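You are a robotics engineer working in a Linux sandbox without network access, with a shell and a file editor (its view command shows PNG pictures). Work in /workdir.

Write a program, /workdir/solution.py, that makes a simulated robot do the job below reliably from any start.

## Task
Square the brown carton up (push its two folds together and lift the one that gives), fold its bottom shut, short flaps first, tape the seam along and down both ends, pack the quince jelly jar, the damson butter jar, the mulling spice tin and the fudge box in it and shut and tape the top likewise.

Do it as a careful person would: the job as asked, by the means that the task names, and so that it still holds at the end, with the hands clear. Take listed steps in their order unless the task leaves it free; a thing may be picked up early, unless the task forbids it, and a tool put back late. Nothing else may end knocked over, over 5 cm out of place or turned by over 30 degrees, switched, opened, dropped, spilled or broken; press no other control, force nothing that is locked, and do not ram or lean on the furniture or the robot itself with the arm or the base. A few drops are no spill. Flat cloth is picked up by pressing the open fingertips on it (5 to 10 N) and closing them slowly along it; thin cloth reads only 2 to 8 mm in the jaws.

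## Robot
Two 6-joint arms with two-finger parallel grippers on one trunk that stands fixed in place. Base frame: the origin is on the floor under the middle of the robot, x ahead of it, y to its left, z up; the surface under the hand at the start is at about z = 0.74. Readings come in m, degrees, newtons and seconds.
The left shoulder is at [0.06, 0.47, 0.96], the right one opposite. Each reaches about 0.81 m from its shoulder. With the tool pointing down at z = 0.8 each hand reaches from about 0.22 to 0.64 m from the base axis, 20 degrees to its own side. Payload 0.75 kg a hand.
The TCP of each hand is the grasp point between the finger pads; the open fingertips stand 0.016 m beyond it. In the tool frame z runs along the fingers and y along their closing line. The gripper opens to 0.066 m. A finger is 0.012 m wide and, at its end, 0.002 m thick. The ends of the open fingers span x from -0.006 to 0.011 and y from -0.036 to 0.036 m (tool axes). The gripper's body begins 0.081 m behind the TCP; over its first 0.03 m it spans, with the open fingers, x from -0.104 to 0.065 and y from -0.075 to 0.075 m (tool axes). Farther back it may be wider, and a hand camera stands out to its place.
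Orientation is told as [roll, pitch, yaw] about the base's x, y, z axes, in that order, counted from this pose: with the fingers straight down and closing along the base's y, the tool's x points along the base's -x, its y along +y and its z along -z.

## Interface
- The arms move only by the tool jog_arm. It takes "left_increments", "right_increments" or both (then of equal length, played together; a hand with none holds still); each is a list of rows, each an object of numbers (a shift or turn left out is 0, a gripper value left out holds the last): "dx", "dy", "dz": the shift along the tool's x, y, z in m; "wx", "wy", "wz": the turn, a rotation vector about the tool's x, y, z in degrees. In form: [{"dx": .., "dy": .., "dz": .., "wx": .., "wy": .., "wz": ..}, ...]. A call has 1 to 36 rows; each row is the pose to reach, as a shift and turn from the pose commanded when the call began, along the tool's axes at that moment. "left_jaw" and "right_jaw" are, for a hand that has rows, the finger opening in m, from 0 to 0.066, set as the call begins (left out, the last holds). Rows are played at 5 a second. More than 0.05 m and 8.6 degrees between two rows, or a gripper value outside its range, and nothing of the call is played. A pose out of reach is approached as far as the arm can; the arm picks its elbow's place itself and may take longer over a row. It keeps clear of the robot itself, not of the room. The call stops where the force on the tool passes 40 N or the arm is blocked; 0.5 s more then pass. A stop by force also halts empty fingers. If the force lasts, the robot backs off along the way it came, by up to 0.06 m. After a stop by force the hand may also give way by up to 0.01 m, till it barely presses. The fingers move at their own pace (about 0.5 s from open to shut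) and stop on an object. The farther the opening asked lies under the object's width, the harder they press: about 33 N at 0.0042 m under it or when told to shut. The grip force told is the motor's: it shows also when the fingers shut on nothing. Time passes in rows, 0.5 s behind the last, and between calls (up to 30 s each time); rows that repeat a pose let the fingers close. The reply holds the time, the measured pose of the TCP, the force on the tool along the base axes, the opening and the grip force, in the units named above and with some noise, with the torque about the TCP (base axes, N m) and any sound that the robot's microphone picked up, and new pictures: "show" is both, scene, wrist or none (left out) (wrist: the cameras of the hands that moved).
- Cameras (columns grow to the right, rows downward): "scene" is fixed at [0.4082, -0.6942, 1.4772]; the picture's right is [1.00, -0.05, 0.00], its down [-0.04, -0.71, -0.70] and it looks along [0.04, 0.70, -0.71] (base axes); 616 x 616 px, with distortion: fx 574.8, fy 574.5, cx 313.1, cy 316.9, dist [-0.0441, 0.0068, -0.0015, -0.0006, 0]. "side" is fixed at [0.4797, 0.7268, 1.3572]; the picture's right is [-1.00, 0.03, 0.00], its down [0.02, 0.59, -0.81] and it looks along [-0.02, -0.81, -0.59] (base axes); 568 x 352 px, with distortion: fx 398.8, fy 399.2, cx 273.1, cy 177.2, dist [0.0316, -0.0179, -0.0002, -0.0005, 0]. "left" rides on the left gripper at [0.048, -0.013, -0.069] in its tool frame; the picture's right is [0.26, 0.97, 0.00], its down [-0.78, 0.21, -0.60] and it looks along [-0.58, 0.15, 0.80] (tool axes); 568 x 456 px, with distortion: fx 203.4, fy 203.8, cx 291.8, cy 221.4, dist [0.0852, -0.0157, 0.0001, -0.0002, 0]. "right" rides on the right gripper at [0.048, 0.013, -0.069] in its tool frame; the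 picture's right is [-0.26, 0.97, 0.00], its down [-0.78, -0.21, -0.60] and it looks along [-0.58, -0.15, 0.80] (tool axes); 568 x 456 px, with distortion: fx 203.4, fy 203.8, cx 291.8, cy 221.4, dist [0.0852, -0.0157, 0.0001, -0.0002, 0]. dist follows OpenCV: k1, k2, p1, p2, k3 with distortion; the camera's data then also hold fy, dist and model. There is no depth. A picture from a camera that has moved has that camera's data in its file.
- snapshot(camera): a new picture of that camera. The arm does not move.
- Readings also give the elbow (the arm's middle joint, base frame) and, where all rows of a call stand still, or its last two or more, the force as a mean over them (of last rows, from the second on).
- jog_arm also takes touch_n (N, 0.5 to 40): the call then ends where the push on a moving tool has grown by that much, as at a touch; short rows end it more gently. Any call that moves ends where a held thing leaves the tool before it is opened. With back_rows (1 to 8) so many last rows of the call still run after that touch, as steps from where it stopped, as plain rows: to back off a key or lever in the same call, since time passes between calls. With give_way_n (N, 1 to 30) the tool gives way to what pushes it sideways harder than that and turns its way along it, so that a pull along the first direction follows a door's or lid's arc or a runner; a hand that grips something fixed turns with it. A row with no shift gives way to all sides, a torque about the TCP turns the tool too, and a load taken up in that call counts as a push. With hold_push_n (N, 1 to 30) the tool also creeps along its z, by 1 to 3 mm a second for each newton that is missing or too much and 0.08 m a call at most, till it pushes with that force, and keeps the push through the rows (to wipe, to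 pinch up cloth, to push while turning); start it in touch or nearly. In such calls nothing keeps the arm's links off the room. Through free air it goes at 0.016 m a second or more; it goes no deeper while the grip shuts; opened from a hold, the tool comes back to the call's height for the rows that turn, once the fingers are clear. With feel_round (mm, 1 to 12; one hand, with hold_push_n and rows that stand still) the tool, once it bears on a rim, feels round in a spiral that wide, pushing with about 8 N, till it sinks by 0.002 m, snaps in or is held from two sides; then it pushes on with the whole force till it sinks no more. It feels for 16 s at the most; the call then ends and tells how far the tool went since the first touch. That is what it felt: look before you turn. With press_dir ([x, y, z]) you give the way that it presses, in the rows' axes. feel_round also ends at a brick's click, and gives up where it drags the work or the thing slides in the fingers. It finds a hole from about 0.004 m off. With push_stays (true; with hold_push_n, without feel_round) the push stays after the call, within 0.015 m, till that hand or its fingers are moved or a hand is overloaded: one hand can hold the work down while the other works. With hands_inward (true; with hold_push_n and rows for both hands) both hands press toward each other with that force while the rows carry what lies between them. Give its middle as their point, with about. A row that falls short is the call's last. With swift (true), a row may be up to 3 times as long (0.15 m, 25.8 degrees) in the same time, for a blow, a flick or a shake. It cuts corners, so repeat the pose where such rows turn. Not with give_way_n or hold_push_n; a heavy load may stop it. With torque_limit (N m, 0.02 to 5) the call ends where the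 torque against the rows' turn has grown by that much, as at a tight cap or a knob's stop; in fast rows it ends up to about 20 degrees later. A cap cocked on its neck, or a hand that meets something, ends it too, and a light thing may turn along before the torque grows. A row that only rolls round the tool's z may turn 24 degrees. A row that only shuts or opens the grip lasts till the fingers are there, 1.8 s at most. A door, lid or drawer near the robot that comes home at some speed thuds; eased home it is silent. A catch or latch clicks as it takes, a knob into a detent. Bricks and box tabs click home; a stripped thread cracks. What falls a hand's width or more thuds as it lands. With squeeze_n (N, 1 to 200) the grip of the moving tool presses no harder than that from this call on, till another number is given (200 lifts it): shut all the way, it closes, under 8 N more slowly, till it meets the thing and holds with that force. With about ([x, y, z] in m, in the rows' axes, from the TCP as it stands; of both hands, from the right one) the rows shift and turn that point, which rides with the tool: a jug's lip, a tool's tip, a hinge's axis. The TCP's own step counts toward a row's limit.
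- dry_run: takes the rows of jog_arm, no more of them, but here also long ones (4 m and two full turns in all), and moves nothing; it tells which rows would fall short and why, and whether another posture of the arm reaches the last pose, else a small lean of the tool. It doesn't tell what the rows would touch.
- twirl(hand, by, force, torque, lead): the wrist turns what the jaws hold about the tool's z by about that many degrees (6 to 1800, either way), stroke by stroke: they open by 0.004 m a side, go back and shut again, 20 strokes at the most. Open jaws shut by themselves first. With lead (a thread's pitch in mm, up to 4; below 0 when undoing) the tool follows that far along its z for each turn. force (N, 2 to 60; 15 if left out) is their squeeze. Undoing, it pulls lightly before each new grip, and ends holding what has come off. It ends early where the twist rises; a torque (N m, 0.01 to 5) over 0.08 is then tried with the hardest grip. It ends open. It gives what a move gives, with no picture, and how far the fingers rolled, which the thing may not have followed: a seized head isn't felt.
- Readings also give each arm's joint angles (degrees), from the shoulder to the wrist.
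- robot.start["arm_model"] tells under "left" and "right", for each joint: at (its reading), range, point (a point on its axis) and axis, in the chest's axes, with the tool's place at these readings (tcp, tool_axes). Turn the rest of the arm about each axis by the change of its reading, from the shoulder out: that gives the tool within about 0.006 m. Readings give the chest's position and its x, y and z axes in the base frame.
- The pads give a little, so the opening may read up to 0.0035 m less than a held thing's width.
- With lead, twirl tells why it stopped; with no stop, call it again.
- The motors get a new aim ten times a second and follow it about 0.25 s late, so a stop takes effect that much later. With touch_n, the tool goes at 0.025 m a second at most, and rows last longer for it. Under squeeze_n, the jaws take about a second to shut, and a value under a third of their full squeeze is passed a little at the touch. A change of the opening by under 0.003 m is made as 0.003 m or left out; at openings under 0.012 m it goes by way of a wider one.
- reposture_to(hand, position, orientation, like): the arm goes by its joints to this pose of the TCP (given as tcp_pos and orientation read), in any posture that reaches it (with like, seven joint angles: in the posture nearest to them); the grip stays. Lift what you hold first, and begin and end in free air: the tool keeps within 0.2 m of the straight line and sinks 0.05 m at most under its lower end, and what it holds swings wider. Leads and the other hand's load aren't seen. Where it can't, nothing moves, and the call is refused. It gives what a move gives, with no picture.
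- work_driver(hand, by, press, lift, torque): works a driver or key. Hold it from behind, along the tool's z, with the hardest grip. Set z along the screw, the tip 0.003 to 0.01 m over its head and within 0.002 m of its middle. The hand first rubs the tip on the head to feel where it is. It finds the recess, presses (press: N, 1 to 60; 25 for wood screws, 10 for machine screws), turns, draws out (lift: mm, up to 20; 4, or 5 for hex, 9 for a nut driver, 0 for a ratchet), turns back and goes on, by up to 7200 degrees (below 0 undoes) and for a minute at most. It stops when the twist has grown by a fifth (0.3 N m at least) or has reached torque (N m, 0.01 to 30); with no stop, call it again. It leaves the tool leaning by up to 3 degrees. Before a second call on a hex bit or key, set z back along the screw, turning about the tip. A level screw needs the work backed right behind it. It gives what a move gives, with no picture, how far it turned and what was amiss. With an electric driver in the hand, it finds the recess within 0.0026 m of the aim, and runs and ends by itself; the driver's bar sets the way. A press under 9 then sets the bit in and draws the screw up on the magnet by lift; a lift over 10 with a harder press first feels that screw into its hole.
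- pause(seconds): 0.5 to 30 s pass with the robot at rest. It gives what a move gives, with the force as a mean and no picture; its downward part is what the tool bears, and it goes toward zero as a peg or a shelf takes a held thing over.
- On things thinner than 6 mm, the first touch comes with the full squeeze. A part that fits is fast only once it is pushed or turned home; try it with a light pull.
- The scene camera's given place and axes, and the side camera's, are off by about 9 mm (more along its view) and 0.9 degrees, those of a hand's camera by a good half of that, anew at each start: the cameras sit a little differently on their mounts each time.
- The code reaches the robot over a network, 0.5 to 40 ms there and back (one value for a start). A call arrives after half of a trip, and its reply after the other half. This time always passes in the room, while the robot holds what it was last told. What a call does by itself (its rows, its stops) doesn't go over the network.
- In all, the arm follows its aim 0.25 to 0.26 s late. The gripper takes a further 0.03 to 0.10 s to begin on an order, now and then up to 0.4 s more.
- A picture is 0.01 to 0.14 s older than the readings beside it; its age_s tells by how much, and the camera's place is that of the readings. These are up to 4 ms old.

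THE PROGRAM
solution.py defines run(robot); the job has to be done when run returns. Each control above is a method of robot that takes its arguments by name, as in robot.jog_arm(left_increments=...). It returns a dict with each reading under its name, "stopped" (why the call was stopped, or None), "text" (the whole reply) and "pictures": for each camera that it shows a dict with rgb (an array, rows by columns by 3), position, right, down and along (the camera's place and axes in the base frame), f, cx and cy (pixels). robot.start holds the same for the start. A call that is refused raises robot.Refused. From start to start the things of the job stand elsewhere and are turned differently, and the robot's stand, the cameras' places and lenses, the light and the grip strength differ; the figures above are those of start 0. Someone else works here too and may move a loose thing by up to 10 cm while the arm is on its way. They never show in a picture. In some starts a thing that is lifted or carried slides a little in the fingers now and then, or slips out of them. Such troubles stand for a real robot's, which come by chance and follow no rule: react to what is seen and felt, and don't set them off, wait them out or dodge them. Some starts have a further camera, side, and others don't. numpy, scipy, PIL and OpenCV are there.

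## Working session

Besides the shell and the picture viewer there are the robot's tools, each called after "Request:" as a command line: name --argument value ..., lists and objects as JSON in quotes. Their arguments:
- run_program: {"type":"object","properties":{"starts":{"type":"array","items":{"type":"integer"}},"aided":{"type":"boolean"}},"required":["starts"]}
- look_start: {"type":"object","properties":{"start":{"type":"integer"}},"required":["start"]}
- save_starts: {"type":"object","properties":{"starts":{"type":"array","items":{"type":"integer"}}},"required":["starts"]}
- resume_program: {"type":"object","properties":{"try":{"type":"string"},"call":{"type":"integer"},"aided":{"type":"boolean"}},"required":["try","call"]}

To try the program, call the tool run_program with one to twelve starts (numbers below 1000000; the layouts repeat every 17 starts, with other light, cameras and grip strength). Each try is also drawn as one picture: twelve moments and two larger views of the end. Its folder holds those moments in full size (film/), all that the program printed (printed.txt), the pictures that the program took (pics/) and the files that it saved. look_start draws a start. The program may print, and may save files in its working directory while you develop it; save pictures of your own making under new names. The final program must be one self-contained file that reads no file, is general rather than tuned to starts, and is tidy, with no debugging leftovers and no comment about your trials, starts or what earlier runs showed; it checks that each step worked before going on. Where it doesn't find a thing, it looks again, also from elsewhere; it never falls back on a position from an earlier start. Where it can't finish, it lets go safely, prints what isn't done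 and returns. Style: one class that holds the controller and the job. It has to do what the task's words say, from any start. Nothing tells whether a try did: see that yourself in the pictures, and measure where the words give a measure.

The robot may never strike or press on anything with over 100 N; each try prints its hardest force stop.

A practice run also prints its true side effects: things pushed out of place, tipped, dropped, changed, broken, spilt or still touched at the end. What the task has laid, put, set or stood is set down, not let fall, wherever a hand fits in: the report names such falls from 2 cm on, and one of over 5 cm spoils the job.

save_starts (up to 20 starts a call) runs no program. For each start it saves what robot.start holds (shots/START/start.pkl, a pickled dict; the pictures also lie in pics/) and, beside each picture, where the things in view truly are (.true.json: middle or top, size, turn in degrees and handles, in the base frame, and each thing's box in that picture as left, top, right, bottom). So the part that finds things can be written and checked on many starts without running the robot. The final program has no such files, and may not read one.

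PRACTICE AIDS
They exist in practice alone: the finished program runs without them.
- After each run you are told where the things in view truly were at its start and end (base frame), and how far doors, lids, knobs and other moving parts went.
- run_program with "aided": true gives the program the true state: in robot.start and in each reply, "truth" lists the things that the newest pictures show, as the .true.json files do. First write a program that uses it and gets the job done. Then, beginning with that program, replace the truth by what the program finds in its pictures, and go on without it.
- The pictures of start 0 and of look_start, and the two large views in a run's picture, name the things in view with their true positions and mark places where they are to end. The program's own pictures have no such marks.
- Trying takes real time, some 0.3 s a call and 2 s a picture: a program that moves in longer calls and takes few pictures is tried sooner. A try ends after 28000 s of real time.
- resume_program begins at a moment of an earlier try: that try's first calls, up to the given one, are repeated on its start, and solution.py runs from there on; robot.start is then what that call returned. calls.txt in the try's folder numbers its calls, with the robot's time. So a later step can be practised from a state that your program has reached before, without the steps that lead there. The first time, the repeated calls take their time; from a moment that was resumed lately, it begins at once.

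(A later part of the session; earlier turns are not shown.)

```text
truly, at the start (base frame, m): brown carton middle [0.37, -0.04, 0.742], turned -90.0 degrees; quince jelly jar middle [0.446, 0.358, 0.784], turned -79.0 degrees; brown carton inside top [0.325, -0.04, 0.818], turned -90.0 degrees; damson butter jar middle [0.453, 0.268, 0.784], turned -79.0 degrees; mulling spice tin middle [0.347, 0.35, 0.773], turned -93.0 degrees; fudge box middle [0.354, 0.26, 0.766], turned -82.0 degrees; preserves board middle [0.4, 0.309, 0.744], turned -85.0 degrees; brown carton left wall middle [0.37, -0.005, 0.748], turned to 2.0 degrees (shut 90.0, open 0.0); brown carton left bottom flap middle [0.285, -0.005, 0.748], turned to 0.0 degrees (shut 90.0, open 0.0); brown carton front bottom flap middle [0.281, -0.04, 0.742], turned to 0.0 degrees (shut 90.0, open 0.0); brown carton left top flap middle [0.455, -0.005, 0.748], turned to 0.0 degrees (shut 90.0, open 0.0); brown carton back wall middle [0.37, -0.19, 0.751], turned to 178.0 degrees (shut 90.0, open 0.0); brown carton front top flap middle [0.459, -0.04, 0.742], turned to 0.0 degrees (shut 90.0, open 0.0); brown carton back bottom flap middle [0.281, -0.19, 0.751], turned to 0.0 degrees (shut 90.0, open 0.0); brown carton back top flap middle [0.459, -0.19, 0.751], turned to 0.0 degrees (shut 90.0, open 0.0); brown carton right top flap middle [0.455, -0.225, 0.744], turned to -0.0 degrees (shut 90.0, open 0.0)
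truly, at the end (base frame, m): brown carton middle [0.341, -0.216, 0.792], turned 145.0 degrees; red tape gun middle [0.441, -0.456, 0.769], turned 17.0 degrees; brown carton left top flap middle [0.445, -0.195, 0.839], turned to 90.0 degrees (shut 90.0, open 0.0); brown carton right top flap middle [0.324, -0.11, 0.839], turned to 90.0 degrees (shut 90.0, open 0.0); brown carton right wall middle [0.293, -0.088, 0.792], turned to 89.2 degrees (shut 90.0, open 0.0); brown carton left wall middle [0.476, -0.216, 0.792], turned to 89.2 degrees (shut 90.0, open 0.0); brown carton front top flap middle [0.363, -0.185, 0.843], turned to 90.3 degrees (shut 90.0, open 0.0); brown carton back top flap middle [0.406, -0.12, 0.843], turned to 90.3 degrees (shut 90.0, open 0.0); brown carton back wall middle [0.428, -0.089, 0.792], turned to 90.8 degrees (shut 90.0, open 0.0); preserves board middle [0.4, 0.309, 0.744], turned -85.0 degrees; carton leaflet middle [0.696, -0.008, 0.873], turned -107.0 degrees
truly, parts that move: brown carton left wall turns from 90 (shut) to 0 (open) degrees: 2 at the start, 2 to 135 on the way, 89.2 at the end; brown carton left bottom flap turns from 90 (shut) to 0 (open) degrees: 0 at the start, 0 to 102.1 on the way, 89.7 at the end; brown carton front bottom flap turns from 90 (shut) to 0 (open) degrees: 0 at the start, -4.4 to 90.3 on the way, 90 at the end; brown carton left top flap turns from 90 (shut) to 0 (open) degrees: 0 at the start, -1.2 to 100.5 on the way, 90 at the end; brown carton back wall turns from 90 (shut) to 0 (open) degrees: 178 at the start, 45 to 178 on the way, 90.8 at the end; brown carton front top flap turns from 90 (shut) to 0 (open) degrees: 0 at the start, -110.5 to 90.3 on the way, 90.3 at the end; brown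 carton back bottom flap turns from 90 (shut) to 0 (open) degrees: 0 at the start, -0.7 to 90.3 on the way, 90 at the end; brown carton back top flap turns from 90 (shut) to 0 (open) degrees: 0 at the start, -107.7 to 90.3 on the way, 90.3 at the end
Trying again, as the spice tin is no longer under the hand

start 464: the program ran to its end; ended at 633 s after 529 calls; force stops 0; side effects: none; picture: runs/083_start464/film.png
truly, at the start (base frame, m): brown carton middle [0.42, -0.14, 0.742], turned -90.0 degrees; quince jelly jar middle [0.538, 0.287, 0.784], turned -96.0 degrees; brown carton inside top [0.375, -0.14, 0.818], turned -90.0 degrees; damson butter jar middle [0.519, 0.199, 0.784], turned -96.0 degrees; mulling spice tin middle [0.44, 0.308, 0.773], turned -110.0 degrees; fudge box middle [0.421, 0.22, 0.766], turned -99.0 degrees; brown carton left bottom flap middle [0.335, -0.105, 0.748], turned to 0.0 degrees (shut 90.0, open 0.0); brown carton front bottom flap middle [0.331, -0.14, 0.742], turned to 0.0 degrees (shut 90.0, open 0.0); brown carton left wall middle [0.42, -0.105, 0.748], turned to 2.0 degrees (shut 90.0, open 0.0); brown carton back bottom flap middle [0.331, -0.29, 0.751], turned to 0.0 degrees (shut 90.0, open 0.0); brown carton right bottom flap middle [0.335, -0.325, 0.744], turned to -0.0 degrees (shut 90.0, open 0.0); brown carton back wall middle [0.42, -0.29, 0.751], turned to 178.0 degrees (shut 90.0, open 0.0); brown carton left top flap middle [0.505, -0.105, 0.748], turned to 0.0 degrees (shut 90.0, open 0.0); brown carton front top flap middle [0.509, -0.14, 0.742], turned to 0.0 degrees (shut 90.0, open 0.0); brown carton right wall middle [0.42, -0.325, 0.744], turned to 2.0 degrees (shut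 90.0, open 0.0); preserves board middle [0.48, 0.254, 0.744], turned -102.0 degrees
truly, at the end (base frame, m): brown carton middle [0.336, -0.222, 0.792], turned 148.0 degrees; red tape gun middle [0.462, -0.508, 0.769], turned 6.0 degrees; brown carton left top flap middle [0.438, -0.195, 0.839], turned to 90.0 degrees (shut 90.0, open 0.0); brown carton right top flap middle [0.313, -0.116, 0.839], turned to 90.0 degrees (shut 90.0, open 0.0); brown carton left wall middle [0.471, -0.214, 0.792], turned to 89.0 degrees (shut 90.0, open 0.0); brown carton right wall middle [0.28, -0.097, 0.792], turned to 89.0 degrees (shut 90.0, open 0.0); brown carton back top flap middle [0.395, -0.122, 0.843], turned to 90.3 degrees (shut 90.0, open 0.0); brown carton front top flap middle [0.356, -0.189, 0.843], turned to 90.0 degrees (shut 90.0, open 0.0); brown carton back wall middle [0.415, -0.09, 0.792], turned to 91.0 degrees (shut 90.0, open 0.0); preserves board middle [0.48, 0.254, 0.744], turned -102.0 degrees; brown carton back bottom flap middle [0.395, -0.122, 0.742], turned to 90.0 degrees (shut 90.0, open 0.0)
truly, parts that move: brown carton left bottom flap turns from 90 (shut) to 0 (open) degrees: 0 at the start, 0 to 105.3 on the way, 89.7 at the end; brown carton front bottom flap turns from 90 (shut) to 0 (open) degrees: 0 at the start, -6 to 90.3 on the way, 89.8 at the end; brown carton left wall turns from 90 (shut) to 0 (open) degrees: 2 at the start, 2 to 135 on the way, 89 at the end; brown carton back bottom flap turns from 90 (shut) to 0 (open) degrees: 0 at the start, -1.5 to 90.3 on the way, 90 at the end; brown carton right bottom flap turns from 90 (shut) to 0 (open) degrees: -0 at the start, -0 to 109.3 on the way, 89.7 at the end; brown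 carton back wall turns from 90 (shut) to 0 (open) degrees: 178 at the start, 45 to 178 on the way, 91 at the end; brown carton left top flap turns from 90 (shut) to 0 (open) degrees: 0 at the start, -2.1 to 101.9 on the way, 90 at the end; brown carton front top flap turns from 90 (shut) to 0 (open) degrees: 0 at the start, -112.8 to 90.3 on the way, 90 at the end

start 465: the program ran to its end; ended at 610 s after 530 calls; force stops 0; side effects: none; picture: runs/083_start465/film.png
truly, at the start (base frame, m): brown carton middle [0.37, -0.14, 0.742], turned -90.0 degrees; quince jelly jar middle [0.354, 0.187, 0.784], turned -173.0 degrees; brown carton inside top [0.325, -0.14, 0.818], turned -90.0 degrees; damson butter jar middle [0.264, 0.185, 0.784], turned -173.0 degrees; mulling spice tin middle [0.352, 0.287, 0.773], turned 173.0 degrees; fudge box middle [0.262, 0.285, 0.766], turned -176.0 degrees; preserves board middle [0.308, 0.236, 0.744], turned -179.0 degrees; brown carton left bottom flap middle [0.285, -0.105, 0.748], turned to 0.0 degrees (shut 90.0, open 0.0); brown carton front bottom flap middle [0.281, -0.14, 0.742], turned to 0.0 degrees (shut 90.0, open 0.0); brown carton left wall middle [0.37, -0.105, 0.748], turned to 2.0 degrees (shut 90.0, open 0.0); brown carton back bottom flap middle [0.281, -0.29, 0.751], turned to 0.0 degrees (shut 90.0, open 0.0); brown carton left top flap middle [0.455, -0.105, 0.748], turned to 0.0 degrees (shut 90.0, open 0.0); brown carton back wall middle [0.37, -0.29, 0.751], turned to 178.0 degrees (shut 90.0, open 0.0); brown carton front top flap middle [0.459, -0.14, 0.742], turned to 0.0 degrees (shut 90.0, open 0.0); brown carton right bottom flap middle [0.285, -0.325, 0.744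], turned to -0.0 degrees (shut 90.0, open 0.0); brown carton right wall middle [0.37, -0.325, 0.744], turned to 2.0 degrees (shut 90.0, open 0.0)
truly, at the end (base frame, m): brown carton middle [0.343, -0.212, 0.792], turned 146.0 degrees; brown carton right top flap middle [0.324, -0.107, 0.839], turned to 90.0 degrees (shut 90.0, open 0.0); brown carton left top flap middle [0.447, -0.189, 0.839], turned to 90.0 degrees (shut 90.0, open 0.0); red tape gun middle [0.475, -0.559, 0.769], turned -24.0 degrees; preserves board middle [0.308, 0.236, 0.744], turned -179.0 degrees; brown carton right wall middle [0.292, -0.086, 0.792], turned to 89.8 degrees (shut 90.0, open 0.0); brown carton left wall middle [0.479, -0.209, 0.792], turned to 89.8 degrees (shut 90.0, open 0.0); brown carton back top flap middle [0.406, -0.115, 0.843], turned to 90.3 degrees (shut 90.0, open 0.0); brown carton front top flap middle [0.364, -0.18, 0.843], turned to 90.3 degrees (shut 90.0, open 0.0); brown carton back wall middle [0.428, -0.084, 0.792], turned to 90.2 degrees (shut 90.0, open 0.0); brown carton front bottom flap middle [0.364, -0.18, 0.742], turned to 90.0 degrees (shut 90.0, open 0.0); carton leaflet middle [0.7, -0.109, 0.873], turned -77.0 degrees
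truly, parts that move: brown carton left bottom flap turns from 90 (shut) to 0 (open) degrees: 0 at the start, 0 to 104.6 on the way, 89.7 at the end; brown carton front bottom flap turns from 90 (shut) to 0 (open) degrees: 0 at the start, -4.9 to 90.3 on the way, 90 at the end; brown carton left wall turns from 90 (shut) to 0 (open) degrees: 2 at the start, 2 to 135 on the way, 89.8 at the end; brown carton back bottom flap turns from 90 (shut) to 0 (open) degrees: 0 at the start, -1.5 to 90.3 on the way, 90 at the end; brown carton left top flap turns from 90 (shut) to 0 (open) degrees: 0 at the start, -2.4 to 101 on the way, 90 at the end; brown carton back wall turns from 90 (shut) to 0 (open) degrees: 178 at the start, 45 to 178 on the way, 90.2 at the end; brown carton front top flap turns from 90 (shut) to 0 (open) degrees: 0 at the start, -110.5 to 90.3 on the way, 90.3 at the end; brown carton right bottom flap turns from 90 (shut) to 0 (open) degrees: -0 at the start, -0 to 108 on the way, 89.7 at the end

start 466: the program ran to its end; ended at 598 s after 508 calls; force stops 0; side effects: none; picture: runs/083_start466/film.png
truly, at the start (base frame, m): brown carton middle [0.47, -0.09, 0.742], turned -90.0 degrees; quince jelly jar middle [0.573, 0.348, 0.784], turned -101.0 degrees; brown carton inside top [0.425, -0.09, 0.818], turned -90.0 degrees; damson butter jar middle [0.547, 0.262, 0.784], turned -101.0 degrees; mulling spice tin middle [0.477, 0.376, 0.773], turned -115.0 degrees; fudge box middle [0.452, 0.29, 0.766], turned -104.0 degrees; brown carton left bottom flap middle [0.385, -0.055, 0.748], turned to 0.0 degrees (shut 90.0, open 0.0); brown carton front bottom flap middle [0.381, -0.09, 0.742], turned to 0.0 degrees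 (shut 90.0, open 0.0); preserves board middle [0.512, 0.319, 0.744], turned -107.0 degrees; brown carton left wall middle [0.47, -0.055, 0.748], turned to 2.0 degrees (shut 90.0, open 0.0); brown carton back bottom flap middle [0.381, -0.24, 0.751], turned to 0.0 degrees (shut 90.0, open 0.0); brown carton right bottom flap middle [0.385, -0.275, 0.744], turned to -0.0 degrees (shut 90.0, open 0.0); brown carton back wall middle [0.47, -0.24, 0.751], turned to 178.0 degrees (shut 90.0, open 0.0); brown carton left top flap middle [0.555, -0.055, 0.748], turned to 0.0 degrees (shut 90.0, open 0.0); brown carton front top flap middle [0.559, -0.09, 0.742], turned to 0.0 degrees (shut 90.0, open 0.0); brown carton right wall middle [0.47, -0.275, 0.744], turned to 2.0 degrees (shut 90.0, open 0.0)
truly, at the end (base frame, m): brown carton middle [0.353, -0.182, 0.792], turned 147.0 degrees; red tape gun middle [0.508, -0.437, 0.769], turned -10.0 degrees; brown carton right top flap middle [0.331, -0.076, 0.839], turned to 90.0 degrees (shut 90.0, open 0.0); brown carton left top flap middle [0.454, -0.157, 0.839], turned to 90.0 degrees (shut 90.0, open 0.0); brown carton right wall middle [0.299, -0.056, 0.792], turned to 88.1 degrees (shut 90.0, open 0.0); brown carton left wall middle [0.487, -0.177, 0.792], turned to 88.1 degrees (shut 90.0, open 0.0); brown carton back top flap middle [0.412, -0.083, 0.843], turned to 90.3 degrees (shut 90.0, open 0.0); brown carton front top flap middle [0.374, -0.15, 0.843], turned to 90.3 degrees (shut 90.0, open 0.0); brown carton back wall middle [0.432, -0.051, 0.792], turned to 91.9 degrees (shut 90.0, open 0.0); preserves board middle [0.512, 0.319, 0.744], turned -107.0 degrees
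truly, parts that move: brown carton left bottom flap turns from 90 (shut) to 0 (open) degrees: 0 at the start, 0 to 106.8 on the way, 89.7 at the end; brown carton front bottom flap turns from 90 (shut) to 0 (open) degrees: 0 at the start, -5.3 to 90.3 on the way, 89.3 at the end; brown carton left wall turns from 90 (shut) to 0 (open) degrees: 2 at the start, 2 to 135 on the way, 88.1 at the end; brown carton back bottom flap turns from 90 (shut) to 0 (open) degrees: 0 at the start, -1.5 to 90.3 on the way, 89.9 at the end; brown carton right bottom flap turns from 90 (shut) to 0 (open) degrees: -0 at the start, -0 to 109.2 on the way, 89.7 at the end; brown carton back wall turns from 90 (shut) to 0 (open) degrees: 178 at the start, 45 to 178 on the way, 91.9 at the end; brown carton left top flap turns from 90 (shut) to 0 (open) degrees: 0 at the start, -2 to 101 on the way, 90 at the end; brown carton front top flap turns from 90 (shut) to 0 (open) degrees: 0 at the start, -115.6 to 90.3 on the way, 90.3 at the end

start 467: the program ran to its end; ended at 679 s after 570 calls; force stops 1, the hardest at 40 N; side effects: none; picture: runs/083_start467/film.png
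truly, at the start (base frame, m): brown carton middle [0.42, -0.14, 0.742], turned -90.0 degrees; quince jelly jar middle [0.514, 0.244, 0.784], turned -85.0 degrees; brown carton inside top [0.375, -0.14, 0.818], turned -90.0 degrees; damson butter jar middle [0.512, 0.154, 0.784], turned -85.0 degrees; mulling spice tin middle [0.414, 0.245, 0.773], turned -99.0 degrees; fudge box middle [0.412, 0.155, 0.766], turned -88.0 degrees; brown carton left bottom flap middle [0.335, -0.105, 0.748], turned to 0.0 degrees (shut 90.0, open 0.0); brown carton front bottom flap middle [0.331, -0.14, 0.742], turned to 0.0 degrees (shut 90.0, open 0.0); brown carton left wall middle [0.42, -0.105, 0.748], turned to 2.0 degrees (shut 90.0, open 0.0); brown carton back bottom flap middle [0.331, -0.29, 0.751], turned to 0.0 degrees (shut 90.0, open 0.0); preserves board middle [0.463, 0.2, 0.744], turned -91.0 degrees; brown carton left top flap middle [0.505, -0.105, 0.748], turned to 0.0 degrees (shut 90.0, open 0.0); brown carton back wall middle [0.42, -0.29, 0.751], turned to 178.0 degrees (shut 90.0, open 0.0); brown carton front top flap middle [0.509, -0.14, 0.742], turned to 0.0 degrees (shut 90.0, open 0.0); brown carton right bottom flap middle [0.335, -0.325, 0.744], turned to -0.0 degrees (shut 90.0, open 0.0); brown carton right wall middle [0.42, -0.325, 0.744], turned to 2.0 degrees (shut 90.0, open 0.0)
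truly, at the end (base frame, m): brown carton middle [0.348, -0.215, 0.792], turned 147.0 degrees; brown carton right top flap middle [0.326, -0.108, 0.839], turned to 90.0 degrees (shut 90.0, open 0.0); brown carton left top flap middle [0.448, -0.19, 0.839], turned to 90.0 degrees (shut 90.0, open 0.0); brown carton right wall middle [0.293, -0.088, 0.792], turned to 87.5 degrees (shut 90.0, open 0.0); brown carton left wall middle [0.481, -0.21, 0.792], turned to 87.5 degrees (shut 90.0, open 0.0); brown carton back top flap middle [0.405, -0.115, 0.843], turned to 90.3 degrees (shut 90.0, open 0.0); red tape gun middle [0.512, -0.582, 0.769], turned -6.0 degrees; brown carton front top flap middle [0.369, -0.183, 0.843], turned to 89.8 degrees (shut 90.0, open 0.0); preserves board middle [0.463, 0.2, 0.744], turned -91.0 degrees; brown carton back wall middle [0.426, -0.083, 0.792], turned to 92.5 degrees (shut 90.0, open 0.0); carton leaflet middle [0.764, -0.188, 0.873], turned -90.0 degrees
truly, parts that move: brown carton left bottom flap turns from 90 (shut) to 0 (open) degrees: 0 at the start, 0 to 96.4 on the way, 89.7 at the end; brown carton front bottom flap turns from 90 (shut) to 0 (open) degrees: 0 at the start, -32.6 to 90.3 on the way, 89.2 at the end; brown carton left wall turns from 90 (shut) to 0 (open) degrees: 2 at the start, 2 to 127.3 on the way, 87.5 at the end; brown carton back bottom flap turns from 90 (shut) to 0 (open) degrees: 0 at the start, -23.9 to 90.3 on the way, 89.9 at the end; brown carton left top flap turns from 90 (shut) to 0 (open) degrees: 0 at the start, -1.8 to 101.8 on the way, 90 at the end; brown carton back wall turns from 90 (shut) to 0 (open) degrees: 178 at the start, 52.7 to 178 on the way, 92.5 at the end;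 brown carton front top flap turns from 90 (shut) to 0 (open) degrees: 0 at the start, -114.3 to 90.3 on the way, 89.8 at the end; brown carton right bottom flap turns from 90 (shut) to 0 (open) degrees: -0 at the start, -0 to 107.9 on the way, 89.7 at the end
Trying again, as the right arm was blocked

start 468: the program ran to its end; ended at 654 s after 563 calls; force stops 0; side effects: none; picture: runs/083_start468/film.png
truly, at the start (base frame, m): brown carton middle [0.37, -0.19, 0.742], turned -90.0 degrees; quince jelly jar middle [0.327, 0.146, 0.784], turned 99.0 degrees; brown carton inside top [0.325, -0.19, 0.818], turned -90.0 degrees; damson butter jar middle [0.322, 0.236, 0.784], turned 99.0 degrees; mulling spice tin middle [0.427, 0.152, 0.773], turned 85.0 degrees; fudge box middle [0.422, 0.242, 0.766], turned 96.0 degrees; brown carton left wall middle [0.37, -0.155, 0.748], turned to 2.0 degrees (shut 90.0, open 0.0); brown carton left top flap middle [0.455, -0.155, 0.748], turned to 0.0 degrees (shut 90.0, open 0.0); brown carton front top flap middle [0.459, -0.19, 0.742], turned to 0.0 degrees (shut 90.0, open 0.0); brown carton left bottom flap middle [0.285, -0.155, 0.748], turned to 0.0 degrees (shut 90.0, open 0.0); brown carton front bottom flap middle [0.281, -0.19, 0.742], turned to 0.0 degrees (shut 90.0, open 0.0); brown carton back wall middle [0.37, -0.34, 0.751], turned to 178.0 degrees (shut 90.0, open 0.0); brown carton back top flap middle [0.459, -0.34, 0.751], turned to 0.0 degrees (shut 90.0, open 0.0); brown carton back bottom flap middle [0.281, -0.34, 0.751], turned to 0.0 degrees (shut 90.0, open 0.0); brown carton right wall middle [0.37, -0.375, 0.744], turned to 2.0 degrees (shut 90.0, open 0.0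); brown carton right top flap middle [0.455, -0.375, 0.744], turned to -0.0 degrees (shut 90.0, open 0.0)
truly, at the end (base frame, m): brown carton middle [0.351, -0.207, 0.792], turned 146.0 degrees; preserves board middle [0.375, 0.194, 0.744], turned 93.0 degrees; brown carton left top flap middle [0.454, -0.185, 0.839], turned to 90.0 degrees (shut 90.0, open 0.0); brown carton right top flap middle [0.333, -0.101, 0.839], turned to 90.0 degrees (shut 90.0, open 0.0); brown carton left wall middle [0.486, -0.206, 0.792], turned to 89.3 degrees (shut 90.0, open 0.0); brown carton right wall middle [0.301, -0.079, 0.792], turned to 89.3 degrees (shut 90.0, open 0.0); brown carton front top flap middle [0.372, -0.175, 0.843], turned to 90.3 degrees (shut 90.0, open 0.0); brown carton back top flap middle [0.415, -0.11, 0.843], turned to 90.3 degrees (shut 90.0, open 0.0); brown carton back wall middle [0.436, -0.079, 0.792], turned to 90.7 degrees (shut 90.0, open 0.0); red tape gun middle [0.427, -0.624, 0.769], turned 17.0 degrees; carton leaflet middle [0.71, -0.264, 0.873], turned -80.0 degrees
truly, parts that move: brown carton left wall turns from 90 (shut) to 0 (open) degrees: 2 at the start, 2 to 135 on the way, 89.3 at the end; brown carton left top flap turns from 90 (shut) to 0 (open) degrees: 0 at the start, -2.1 to 103.1 on the way, 90 at the end; brown carton front top flap turns from 90 (shut) to 0 (open) degrees: 0 at the start, -111.9 to 90.3 on the way, 90.3 at the end; brown carton left bottom flap turns from 90 (shut) to 0 (open) degrees: 0 at the start, 0 to 107.3 on the way, 89.7 at the end; brown carton front bottom flap turns from 90 (shut) to 0 (open) degrees: 0 at the start, -4.9 to 90.3 on the way, 90 at the end; brown carton back wall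 turns from 90 (shut) to 0 (open) degrees: 178 at the start, 45 to 178 on the way, 90.7 at the end; brown carton back top flap turns from 90 (shut) to 0 (open) degrees: 0 at the start, -110.2 to 90.3 on the way, 90.3 at the end; brown carton back bottom flap turns from 90 (shut) to 0 (open) degrees: 0 at the start, -1.5 to 90.3 on the way, 90 at the end

start 469: the program ran to its end; ended at 698 s after 596 calls; force stops 0; side effects: none; picture: runs/083_start469/film.png
truly, at the start (base frame, m): brown carton middle [0.37, -0.24, 0.742], turned -90.0 degrees; quince jelly jar middle [0.421, 0.183, 0.784], turned -115.0 degrees; brown carton inside top [0.325, -0.24, 0.818], turned -90.0 degrees; damson butter jar middle [0.375, 0.106, 0.784], turned -115.0 degrees; mulling spice tin middle [0.335, 0.234, 0.773], turned -129.0 degrees; fudge box middle [0.289, 0.157, 0.766], turned -118.0 degrees; preserves board middle [0.355, 0.17, 0.744], turned -121.0 degrees; brown carton left wall middle [0.37, -0.205, 0.748], turned to 2.0 degrees (shut 90.0, open 0.0); brown carton front top flap middle [0.459, -0.24, 0.742], turned to 0.0 degrees (shut 90.0, open 0.0); brown carton left top flap middle [0.455, -0.205, 0.748], turned to 0.0 degrees (shut 90.0, open 0.0); brown carton back wall middle [0.37, -0.39, 0.751], turned to 178.0 degrees (shut 90.0, open 0.0); brown carton back top flap middle [0.459, -0.39, 0.751], turned to 0.0 degrees (shut 90.0, open 0.0); brown carton front bottom flap middle [0.281, -0.24, 0.742], turned to 0.0 degrees (shut 90.0, open 0.0); brown carton left bottom flap middle [0.285, -0.205, 0.748], turned to 0.0 degrees (shut 90.0, open 0.0); brown carton back bottom flap middle [0.281, -0.39, 0.751], turned to 0.0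 degrees (shut 90.0, open 0.0); brown carton right wall middle [0.37, -0.425, 0.744], turned to 2.0 degrees (shut 90.0, open 0.0)
truly, at the end (base frame, m): brown carton middle [0.346, -0.221, 0.792], turned 146.0 degrees; preserves board middle [0.355, 0.17, 0.744], turned -121.0 degrees; brown carton right top flap middle [0.327, -0.116, 0.839], turned to 90.0 degrees (shut 90.0, open 0.0); brown carton left top flap middle [0.45, -0.197, 0.839], turned to 90.0 degrees (shut 90.0, open 0.0); brown carton right wall middle [0.295, -0.095, 0.792], turned to 90.0 degrees (shut 90.0, open 0.0); brown carton left wall middle [0.482, -0.219, 0.792], turned to 90.0 degrees (shut 90.0, open 0.0); brown carton back top flap middle [0.41, -0.125, 0.843], turned to 90.3 degrees (shut 90.0, open 0.0); brown carton front top flap middle [0.367, -0.189, 0.843], turned to 90.2 degrees (shut 90.0, open 0.0); brown carton back wall middle [0.431, -0.093, 0.792], turned to 90.0 degrees (shut 90.0, open 0.0); carton leaflet middle [0.713, -0.296, 0.873], turned -81.0 degrees; red tape gun middle [0.447, -0.668, 0.769], turned -15.0 degrees
truly, parts that move: brown carton left wall turns from 90 (shut) to 0 (open) degrees: 2 at the start, 2 to 135 on the way, 90 at the end; brown carton front top flap turns from 90 (shut) to 0 (open) degrees: 0 at the start, -110.1 to 90.3 on the way, 90.2 at the end; brown carton left top flap turns from 90 (shut) to 0 (open) degrees: 0 at the start, -2.6 to 104.1 on the way, 90 at the end; brown carton back wall turns from 90 (shut) to 0 (open) degrees: 178 at the start, 45 to 178 on the way, 90 at the end; brown carton back top flap turns from 90 (shut) to 0 (open) degrees: 0 at the start, -108 to 90.3 on the way, 90.3 at the end; brown carton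 front bottom flap turns from 90 (shut) to 0 (open) degrees: 0 at the start, -6.5 to 90.3 on the way, 90 at the end; brown carton left bottom flap turns from 90 (shut) to 0 (open) degrees: 0 at the start, 0 to 104.4 on the way, 89.7 at the end; brown carton back bottom flap turns from 90 (shut) to 0 (open) degrees: 0 at the start, -1.5 to 90.3 on the way, 90 at the end

start 470: the program ran to its end; ended at 590 s after 503 calls; force stops 0; side effects: none; picture: runs/083_start470/film.png
truly, at the start (base frame, m): brown carton middle [0.42, -0.04, 0.742], turned -90.0 degrees; quince jelly jar middle [0.421, 0.304, 0.784], turned 176.0 degrees; brown carton inside top [0.375, -0.04, 0.818], turned -90.0 degrees; damson butter jar middle [0.333, 0.32, 0.784], turned 176.0 degrees; mulling spice tin middle [0.439, 0.402, 0.773], turned 162.0 degrees; fudge box middle [0.351, 0.418, 0.766], turned 173.0 degrees; preserves board middle [0.386, 0.361, 0.744], turned 170.0 degrees; brown carton left bottom flap middle [0.335, -0.005, 0.748], turned to 0.0 degrees (shut 90.0, open 0.0); brown carton front bottom flap middle [0.331, -0.04, 0.742], turned to 0.0 degrees (shut 90.0, open 0.0); brown carton left wall middle [0.42, -0.005, 0.748], turned to 2.0 degrees (shut 90.0, open 0.0); brown carton back bottom flap middle [0.331, -0.19, 0.751], turned to 0.0 degrees (shut 90.0, open 0.0); brown carton back wall middle [0.42, -0.19, 0.751], turned to 178.0 degrees (shut 90.0, open 0.0); brown carton right bottom flap middle [0.335, -0.225, 0.744], turned to -0.0 degrees (shut 90.0, open 0.0); brown carton left top flap middle [0.505, -0.005, 0.748], turned to 0.0 degrees (shut 90.0, open 0.0); brown carton front top flap middle [0.509, -0.04, 0.742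], turned to 0.0 degrees (shut 90.0, open 0.0); brown carton right wall middle [0.42, -0.225, 0.744], turned to 2.0 degrees (shut 90.0, open 0.0)
truly, at the end (base frame, m): brown carton middle [0.348, -0.219, 0.792], turned 148.0 degrees; red tape gun middle [0.456, -0.385, 0.769], turned -4.0 degrees; brown carton right top flap middle [0.325, -0.114, 0.839], turned to 90.0 degrees (shut 90.0, open 0.0); brown carton left top flap middle [0.449, -0.193, 0.839], turned to 90.0 degrees (shut 90.0, open 0.0); brown carton right wall middle [0.292, -0.094, 0.792], turned to 88.5 degrees (shut 90.0, open 0.0); brown carton left wall middle [0.482, -0.212, 0.792], turned to 88.5 degrees (shut 90.0, open 0.0); brown carton back top flap middle [0.406, -0.12, 0.843], turned to 90.3 degrees (shut 90.0, open 0.0); brown carton front top flap middle [0.368, -0.187, 0.844], turned to 89.2 degrees (shut 90.0, open 0.0); brown carton back wall middle [0.426, -0.087, 0.792], turned to 91.5 degrees (shut 90.0, open 0.0); preserves board middle [0.386, 0.361, 0.744], turned 170.0 degrees
truly, parts that move: brown carton left bottom flap turns from 90 (shut) to 0 (open) degrees: 0 at the start, 0 to 105.2 on the way, 89.7 at the end; brown carton front bottom flap turns from 90 (shut) to 0 (open) degrees: 0 at the start, -4.2 to 90.3 on the way, 89.5 at the end; brown carton left wall turns from 90 (shut) to 0 (open) degrees: 2 at the start, 2 to 135 on the way, 88.5 at the end; brown carton back bottom flap turns from 90 (shut) to 0 (open) degrees: 0 at the start, -1.5 to 90.3 on the way, 89.9 at the end; brown carton back wall turns from 90 (shut) to 0 (open) degrees: 178 at the start, 45 to 178 on the way, 91.5 at the end; brown carton right bottom flap turns from 90 (shut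) to 0 (open) degrees: -0 at the start, -0 to 105.9 on the way, 89.7 at the end; brown carton left top flap turns from 90 (shut) to 0 (open) degrees: 0 at the start, -1.8 to 101.2 on the way, 90 at the end; brown carton front top flap turns from 90 (shut) to 0 (open) degrees: 0 at the start, -114.6 to 90.3 on the way, 89.2 at the end

start 471: the program ran to its end; ended at 665 s after 566 calls; force stops 0; side effects: none; picture: runs/083_start471/film.png
truly, at the start (base frame, m): brown carton middle [0.37, -0.19, 0.742], turned -90.0 degrees; quince jelly jar middle [0.354, 0.142, 0.784], turned 107.0 degrees; brown carton inside top [0.325, -0.19, 0.818], turned -90.0 degrees; damson butter jar middle [0.336, 0.23, 0.784], turned 107.0 degrees; mulling spice tin middle [0.452, 0.161, 0.773], turned 93.0 degrees; fudge box middle [0.434, 0.25, 0.766], turned 104.0 degrees; preserves board middle [0.394, 0.196, 0.744], turned 101.0 degrees; brown carton left wall middle [0.37, -0.155, 0.748], turned to 2.0 degrees (shut 90.0, open 0.0); brown carton left bottom flap middle [0.285, -0.155, 0.748], turned to 0.0 degrees (shut 90.0, open 0.0); brown carton left top flap middle [0.455, -0.155, 0.748], turned to 0.0 degrees (shut 90.0, open 0.0); brown carton front bottom flap middle [0.281, -0.19, 0.742], turned to 0.0 degrees (shut 90.0, open 0.0); brown carton front top flap middle [0.459, -0.19, 0.742], turned to 0.0 degrees (shut 90.0, open 0.0); brown carton back wall middle [0.37, -0.34, 0.751], turned to 178.0 degrees (shut 90.0, open 0.0); brown carton back bottom flap middle [0.281, -0.34, 0.751], turned to 0.0 degrees (shut 90.0, open 0.0); brown carton back top flap middle [0.459, -0.34, 0.751], turned to 0.0 degrees (shut 90.0, open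 0.0); brown carton right wall middle [0.37, -0.375, 0.744], turned to 2.0 degrees (shut 90.0, open 0.0)
truly, at the end (base frame, m): brown carton middle [0.349, -0.219, 0.792], turned 148.0 degrees; brown carton right top flap middle [0.327, -0.113, 0.839], turned to 90.0 degrees (shut 90.0, open 0.0); brown carton left top flap middle [0.451, -0.193, 0.839], turned to 90.0 degrees (shut 90.0, open 0.0); preserves board middle [0.394, 0.196, 0.744], turned 101.0 degrees; brown carton right wall middle [0.294, -0.094, 0.792], turned to 88.8 degrees (shut 90.0, open 0.0); brown carton left wall middle [0.484, -0.212, 0.792], turned to 88.8 degrees (shut 90.0, open 0.0); brown carton back top flap middle [0.408, -0.12, 0.843], turned to 90.3 degrees (shut 90.0, open 0.0); brown carton front top flap middle [0.369, -0.187, 0.843], turned to 90.3 degrees (shut 90.0, open 0.0); red tape gun middle [0.419, -0.609, 0.769], turned -9.0 degrees; brown carton back wall middle [0.428, -0.087, 0.792], turned to 91.2 degrees (shut 90.0, open 0.0); carton leaflet middle [0.695, -0.234, 0.873], turned -98.0 degrees; brown carton front bottom flap middle [0.369, -0.187, 0.742], turned to 90.0 degrees (shut 90.0, open 0.0)
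truly, parts that move: brown carton left wall turns from 90 (shut) to 0 (open) degrees: 2 at the start, 2 to 135 on the way, 88.8 at the end; brown carton left bottom flap turns from 90 (shut) to 0 (open) degrees: 0 at the start, 0 to 106.5 on the way, 89.7 at the end; brown carton left top flap turns from 90 (shut) to 0 (open) degrees: 0 at the start, -2 to 102.3 on the way, 90 at the end; brown carton front bottom flap turns from 90 (shut) to 0 (open) degrees: 0 at the start, -5.2 to 90.3 on the way, 90 at the end; brown carton front top flap turns from 90 (shut) to 0 (open) degrees: 0 at the start, -111 to 90.3 on the way, 90.3 at the end; brown carton back wall turns from 90 (shut) to 0 (open) degrees: 178 at the start, 45 to 178 on the way, 91.2 at the end; brown carton back bottom flap turns from 90 (shut) to 0 (open) degrees: 0 at the start, -0.1 to 90.3 on the way, 90 at the end; brown carton back top flap turns from 90 (shut) to 0 (open) degrees: 0 at the start, -110.2 to 90.3 on the way, 90.3 at the end
Trying again, as the fudge box is no longer under the hand
```

```bash
cd /workdir/runs; for r in 083_start*; do echo "== $r: $(awk '/^=== [0-9]/{s=$2} /LOST|BAD|RETRY|Error|=== END|=== FAI/{print s": "substr($0,1,90)}' $r/out.txt | tr -s ' ' | tr '\n' ';')"; done; for r in 083_start*; do echo "== $r"; grep tint $r/out.txt | awk '{printf "%s %s | ", $2,$3} END{print ""}'; done; grep tint 083_start460/out.txt
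```

```text
== 083_start460: 18: === END 618.5;
== 083_start461: 18: === END 672.4;
== 083_start462: 18: === END 622.3;
== 083_start463: 10: RETRY the spice tin is no longer under the hand;18: === END 627.5;
== 083_start464: 18: === END 632.7;
== 083_start465: 18: === END 609.2;
== 083_start466: 18: === END 597.6;
== 083_start467: 3: RETRY the right arm was blocked;18: === END 678.8;
== 083_start468: 18: === END 653.6;
== 083_start469: 18: === END 697.4;
== 083_start470: 18: === END 586.7;
== 083_start471: 9: RETRY the fudge box is no longer under the hand;18: === END 664.8;
== 083_start460
left 65.0 | right 61.0 | left 106.0 | right 83.0 | left 68.0 | right 9.0 | left 85.0 | right 79.0 | 
== 083_start461
left 58.0 | right 46.0 | left 102.0 | right 71.0 | left 67.0 | right -27.0 | left 77.0 | right 99.0 | 
== 083_start462
left 59.0 | right 39.0 | left 120.0 | right 64.0 | left 77.0 | right -11.0 | left 101.0 | right 58.0 | 
== 083_start463
left 62.0 | right 69.0 | left 124.0 | right 84.0 | left 58.0 | right -7.0 | left 104.0 | right 68.0 | 
== 083_start464
left 53.0 | right 52.0 | left 105.0 | right 77.0 | left 54.0 | right 8.0 | left 72.0 | right 71.0 | 
== 083_start465
left 58.0 | right 52.0 | left 117.0 | right 60.0 | left 65.0 | right -2.0 | left 100.0 | right 68.0 | 
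== 083_start466
left 70.0 | right 51.0 | left 88.0 | right 59.0 | left 77.0 | right -29.0 | left 57.0 | right 78.0 | 
== 083_start467
left 62.0 | right 39.0 | left 121.0 | right 81.0 | left 75.0 | right -10.0 | left 87.0 | right 81.0 | 
== 083_start468
left 60.0 | right 58.0 | left 121.0 | right 90.0 | left 72.0 | right 18.0 | left 98.0 | right 66.0 | 
== 083_start469
left 58.0 | right 43.0 | left 117.0 | right 85.0 | left 77.0 | right -11.0 | left 102.0 | right 65.0 | 
== 083_start470
left 77.0 | right 60.0 | left 124.0 | right 62.0 | left 77.0 | right -3.0 | left 87.0 | right 71.0 | 
== 083_start471
left 68.0 | right 37.0 | left 118.0 | right 77.0 | left 79.0 | right -19.0 | left 102.0 | right 74.0 | 
   tint left 65.0 [82, 81, 82, 84, 81, 80, 78, 76, 73, 68, 65]
   tint right 61.0 [61, 65, 71, 78, 83, 86, 88, 87, 85, 82, 74]
   tint left 106.0 [115, 119, 111, 115, 115, 113, 111, 113, 106, 112, 105, 43, -1, -3, -3, -1, -1, -1, -3, -2]
   tint right 83.0 [77, 87, 84, 84, 84, 82, 81, 84, 85, 83, 71, 34, 8, -1, -2, -2, -1, -3, -3, -3]
   tint left 68.0 [91, 87, 89, 90, 89, 87, 85, 83, 84, 80, 68]
   tint right 9.0 [64, 82, 83, 84, 79, 74, 62, 37, 9, 15, 52]
   tint left 85.0 [111, 96, 93, 90, 95, 87, 86, 82, 84, 85, 92, 88, 93, 90, 85, 84, 80, 75, 66, 105]
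   tint right 79.0 [84, 84, 83, 81, 81, 82, 82, 80, 78, 78, 77, 78, 82, 84, 82, 84, 85, 91, 89, 69]
```

```bash
cd /workdir/dev; cat lg.sh; grep -n "RETRY\|=== " /workdir/runs/083_start467/out.txt | head -40
```

```text
#!/bin/bash
# lg.sh run-glob step [pattern]: the log from that step on
for d in /workdir/runs/$1; do echo "# $(basename $d)"; awk -v a=${2%-*} -v b=${2#*-} '/^=== [0-9]/{on=($2>=a && $2<=b)} on' $d/out.txt | grep -E "${3:-.}" | grep -v -E '^ +(\^|~|self\.|File|try|steps|paths|return|raise)' | sed -E 's/ S\(/(/; s/fold_//; s/_flaps//; s/ t=[0-9.]+//; s/\[ +/[/g; s/  +/ /g; s/-0 /0 /g' | cut -c1-${W:-190}; done
1:=== 0 find the things call=0 t=0.0 W=0
8:=== 1 square the carton up call=13 t=12.8 W=40
46:=== 2 stand it bottom up call=59 t=62.2 W=120
68:=== 3 fold the bottom shut call=89 t=106.1 W=197
79:   RETRY the right arm was blocked
112:=== 4 fetch the tape gun call=163 t=183.9 W=370
122:=== 5 tape the seam call=174 t=206.9 W=405
163:=== 6 put back and check call=218 t=266.1 W=531
175:=== 7 turn it over call=233 t=295.1 W=567
197:=== 8 spread the top flaps call=266 t=332.9 W=632
208:=== 9 pack the fudge box call=285 t=353.9 W=667
240:=== 10 pack the spice tin call=325 t=396.2 W=736
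268:=== 11 pack the quince jar call=358 t=427.2 W=794
296:=== 12 pack the damson jar call=391 t=454.8 W=838
332:=== 13 slide the carton call=438 t=499.9 W=910
339:=== 14 fold the top shut call=450 t=511.5 W=933
367:=== 15 fetch the tape gun call=498 t=568.9 W=1059
377:=== 16 tape the seam call=509 t=592.2 W=1106
420:=== 17 put the gun back call=555 t=651.4 W=1228
426:=== 18 check the tape call=562 t=668.1 W=1243
433:=== END 678.8
```

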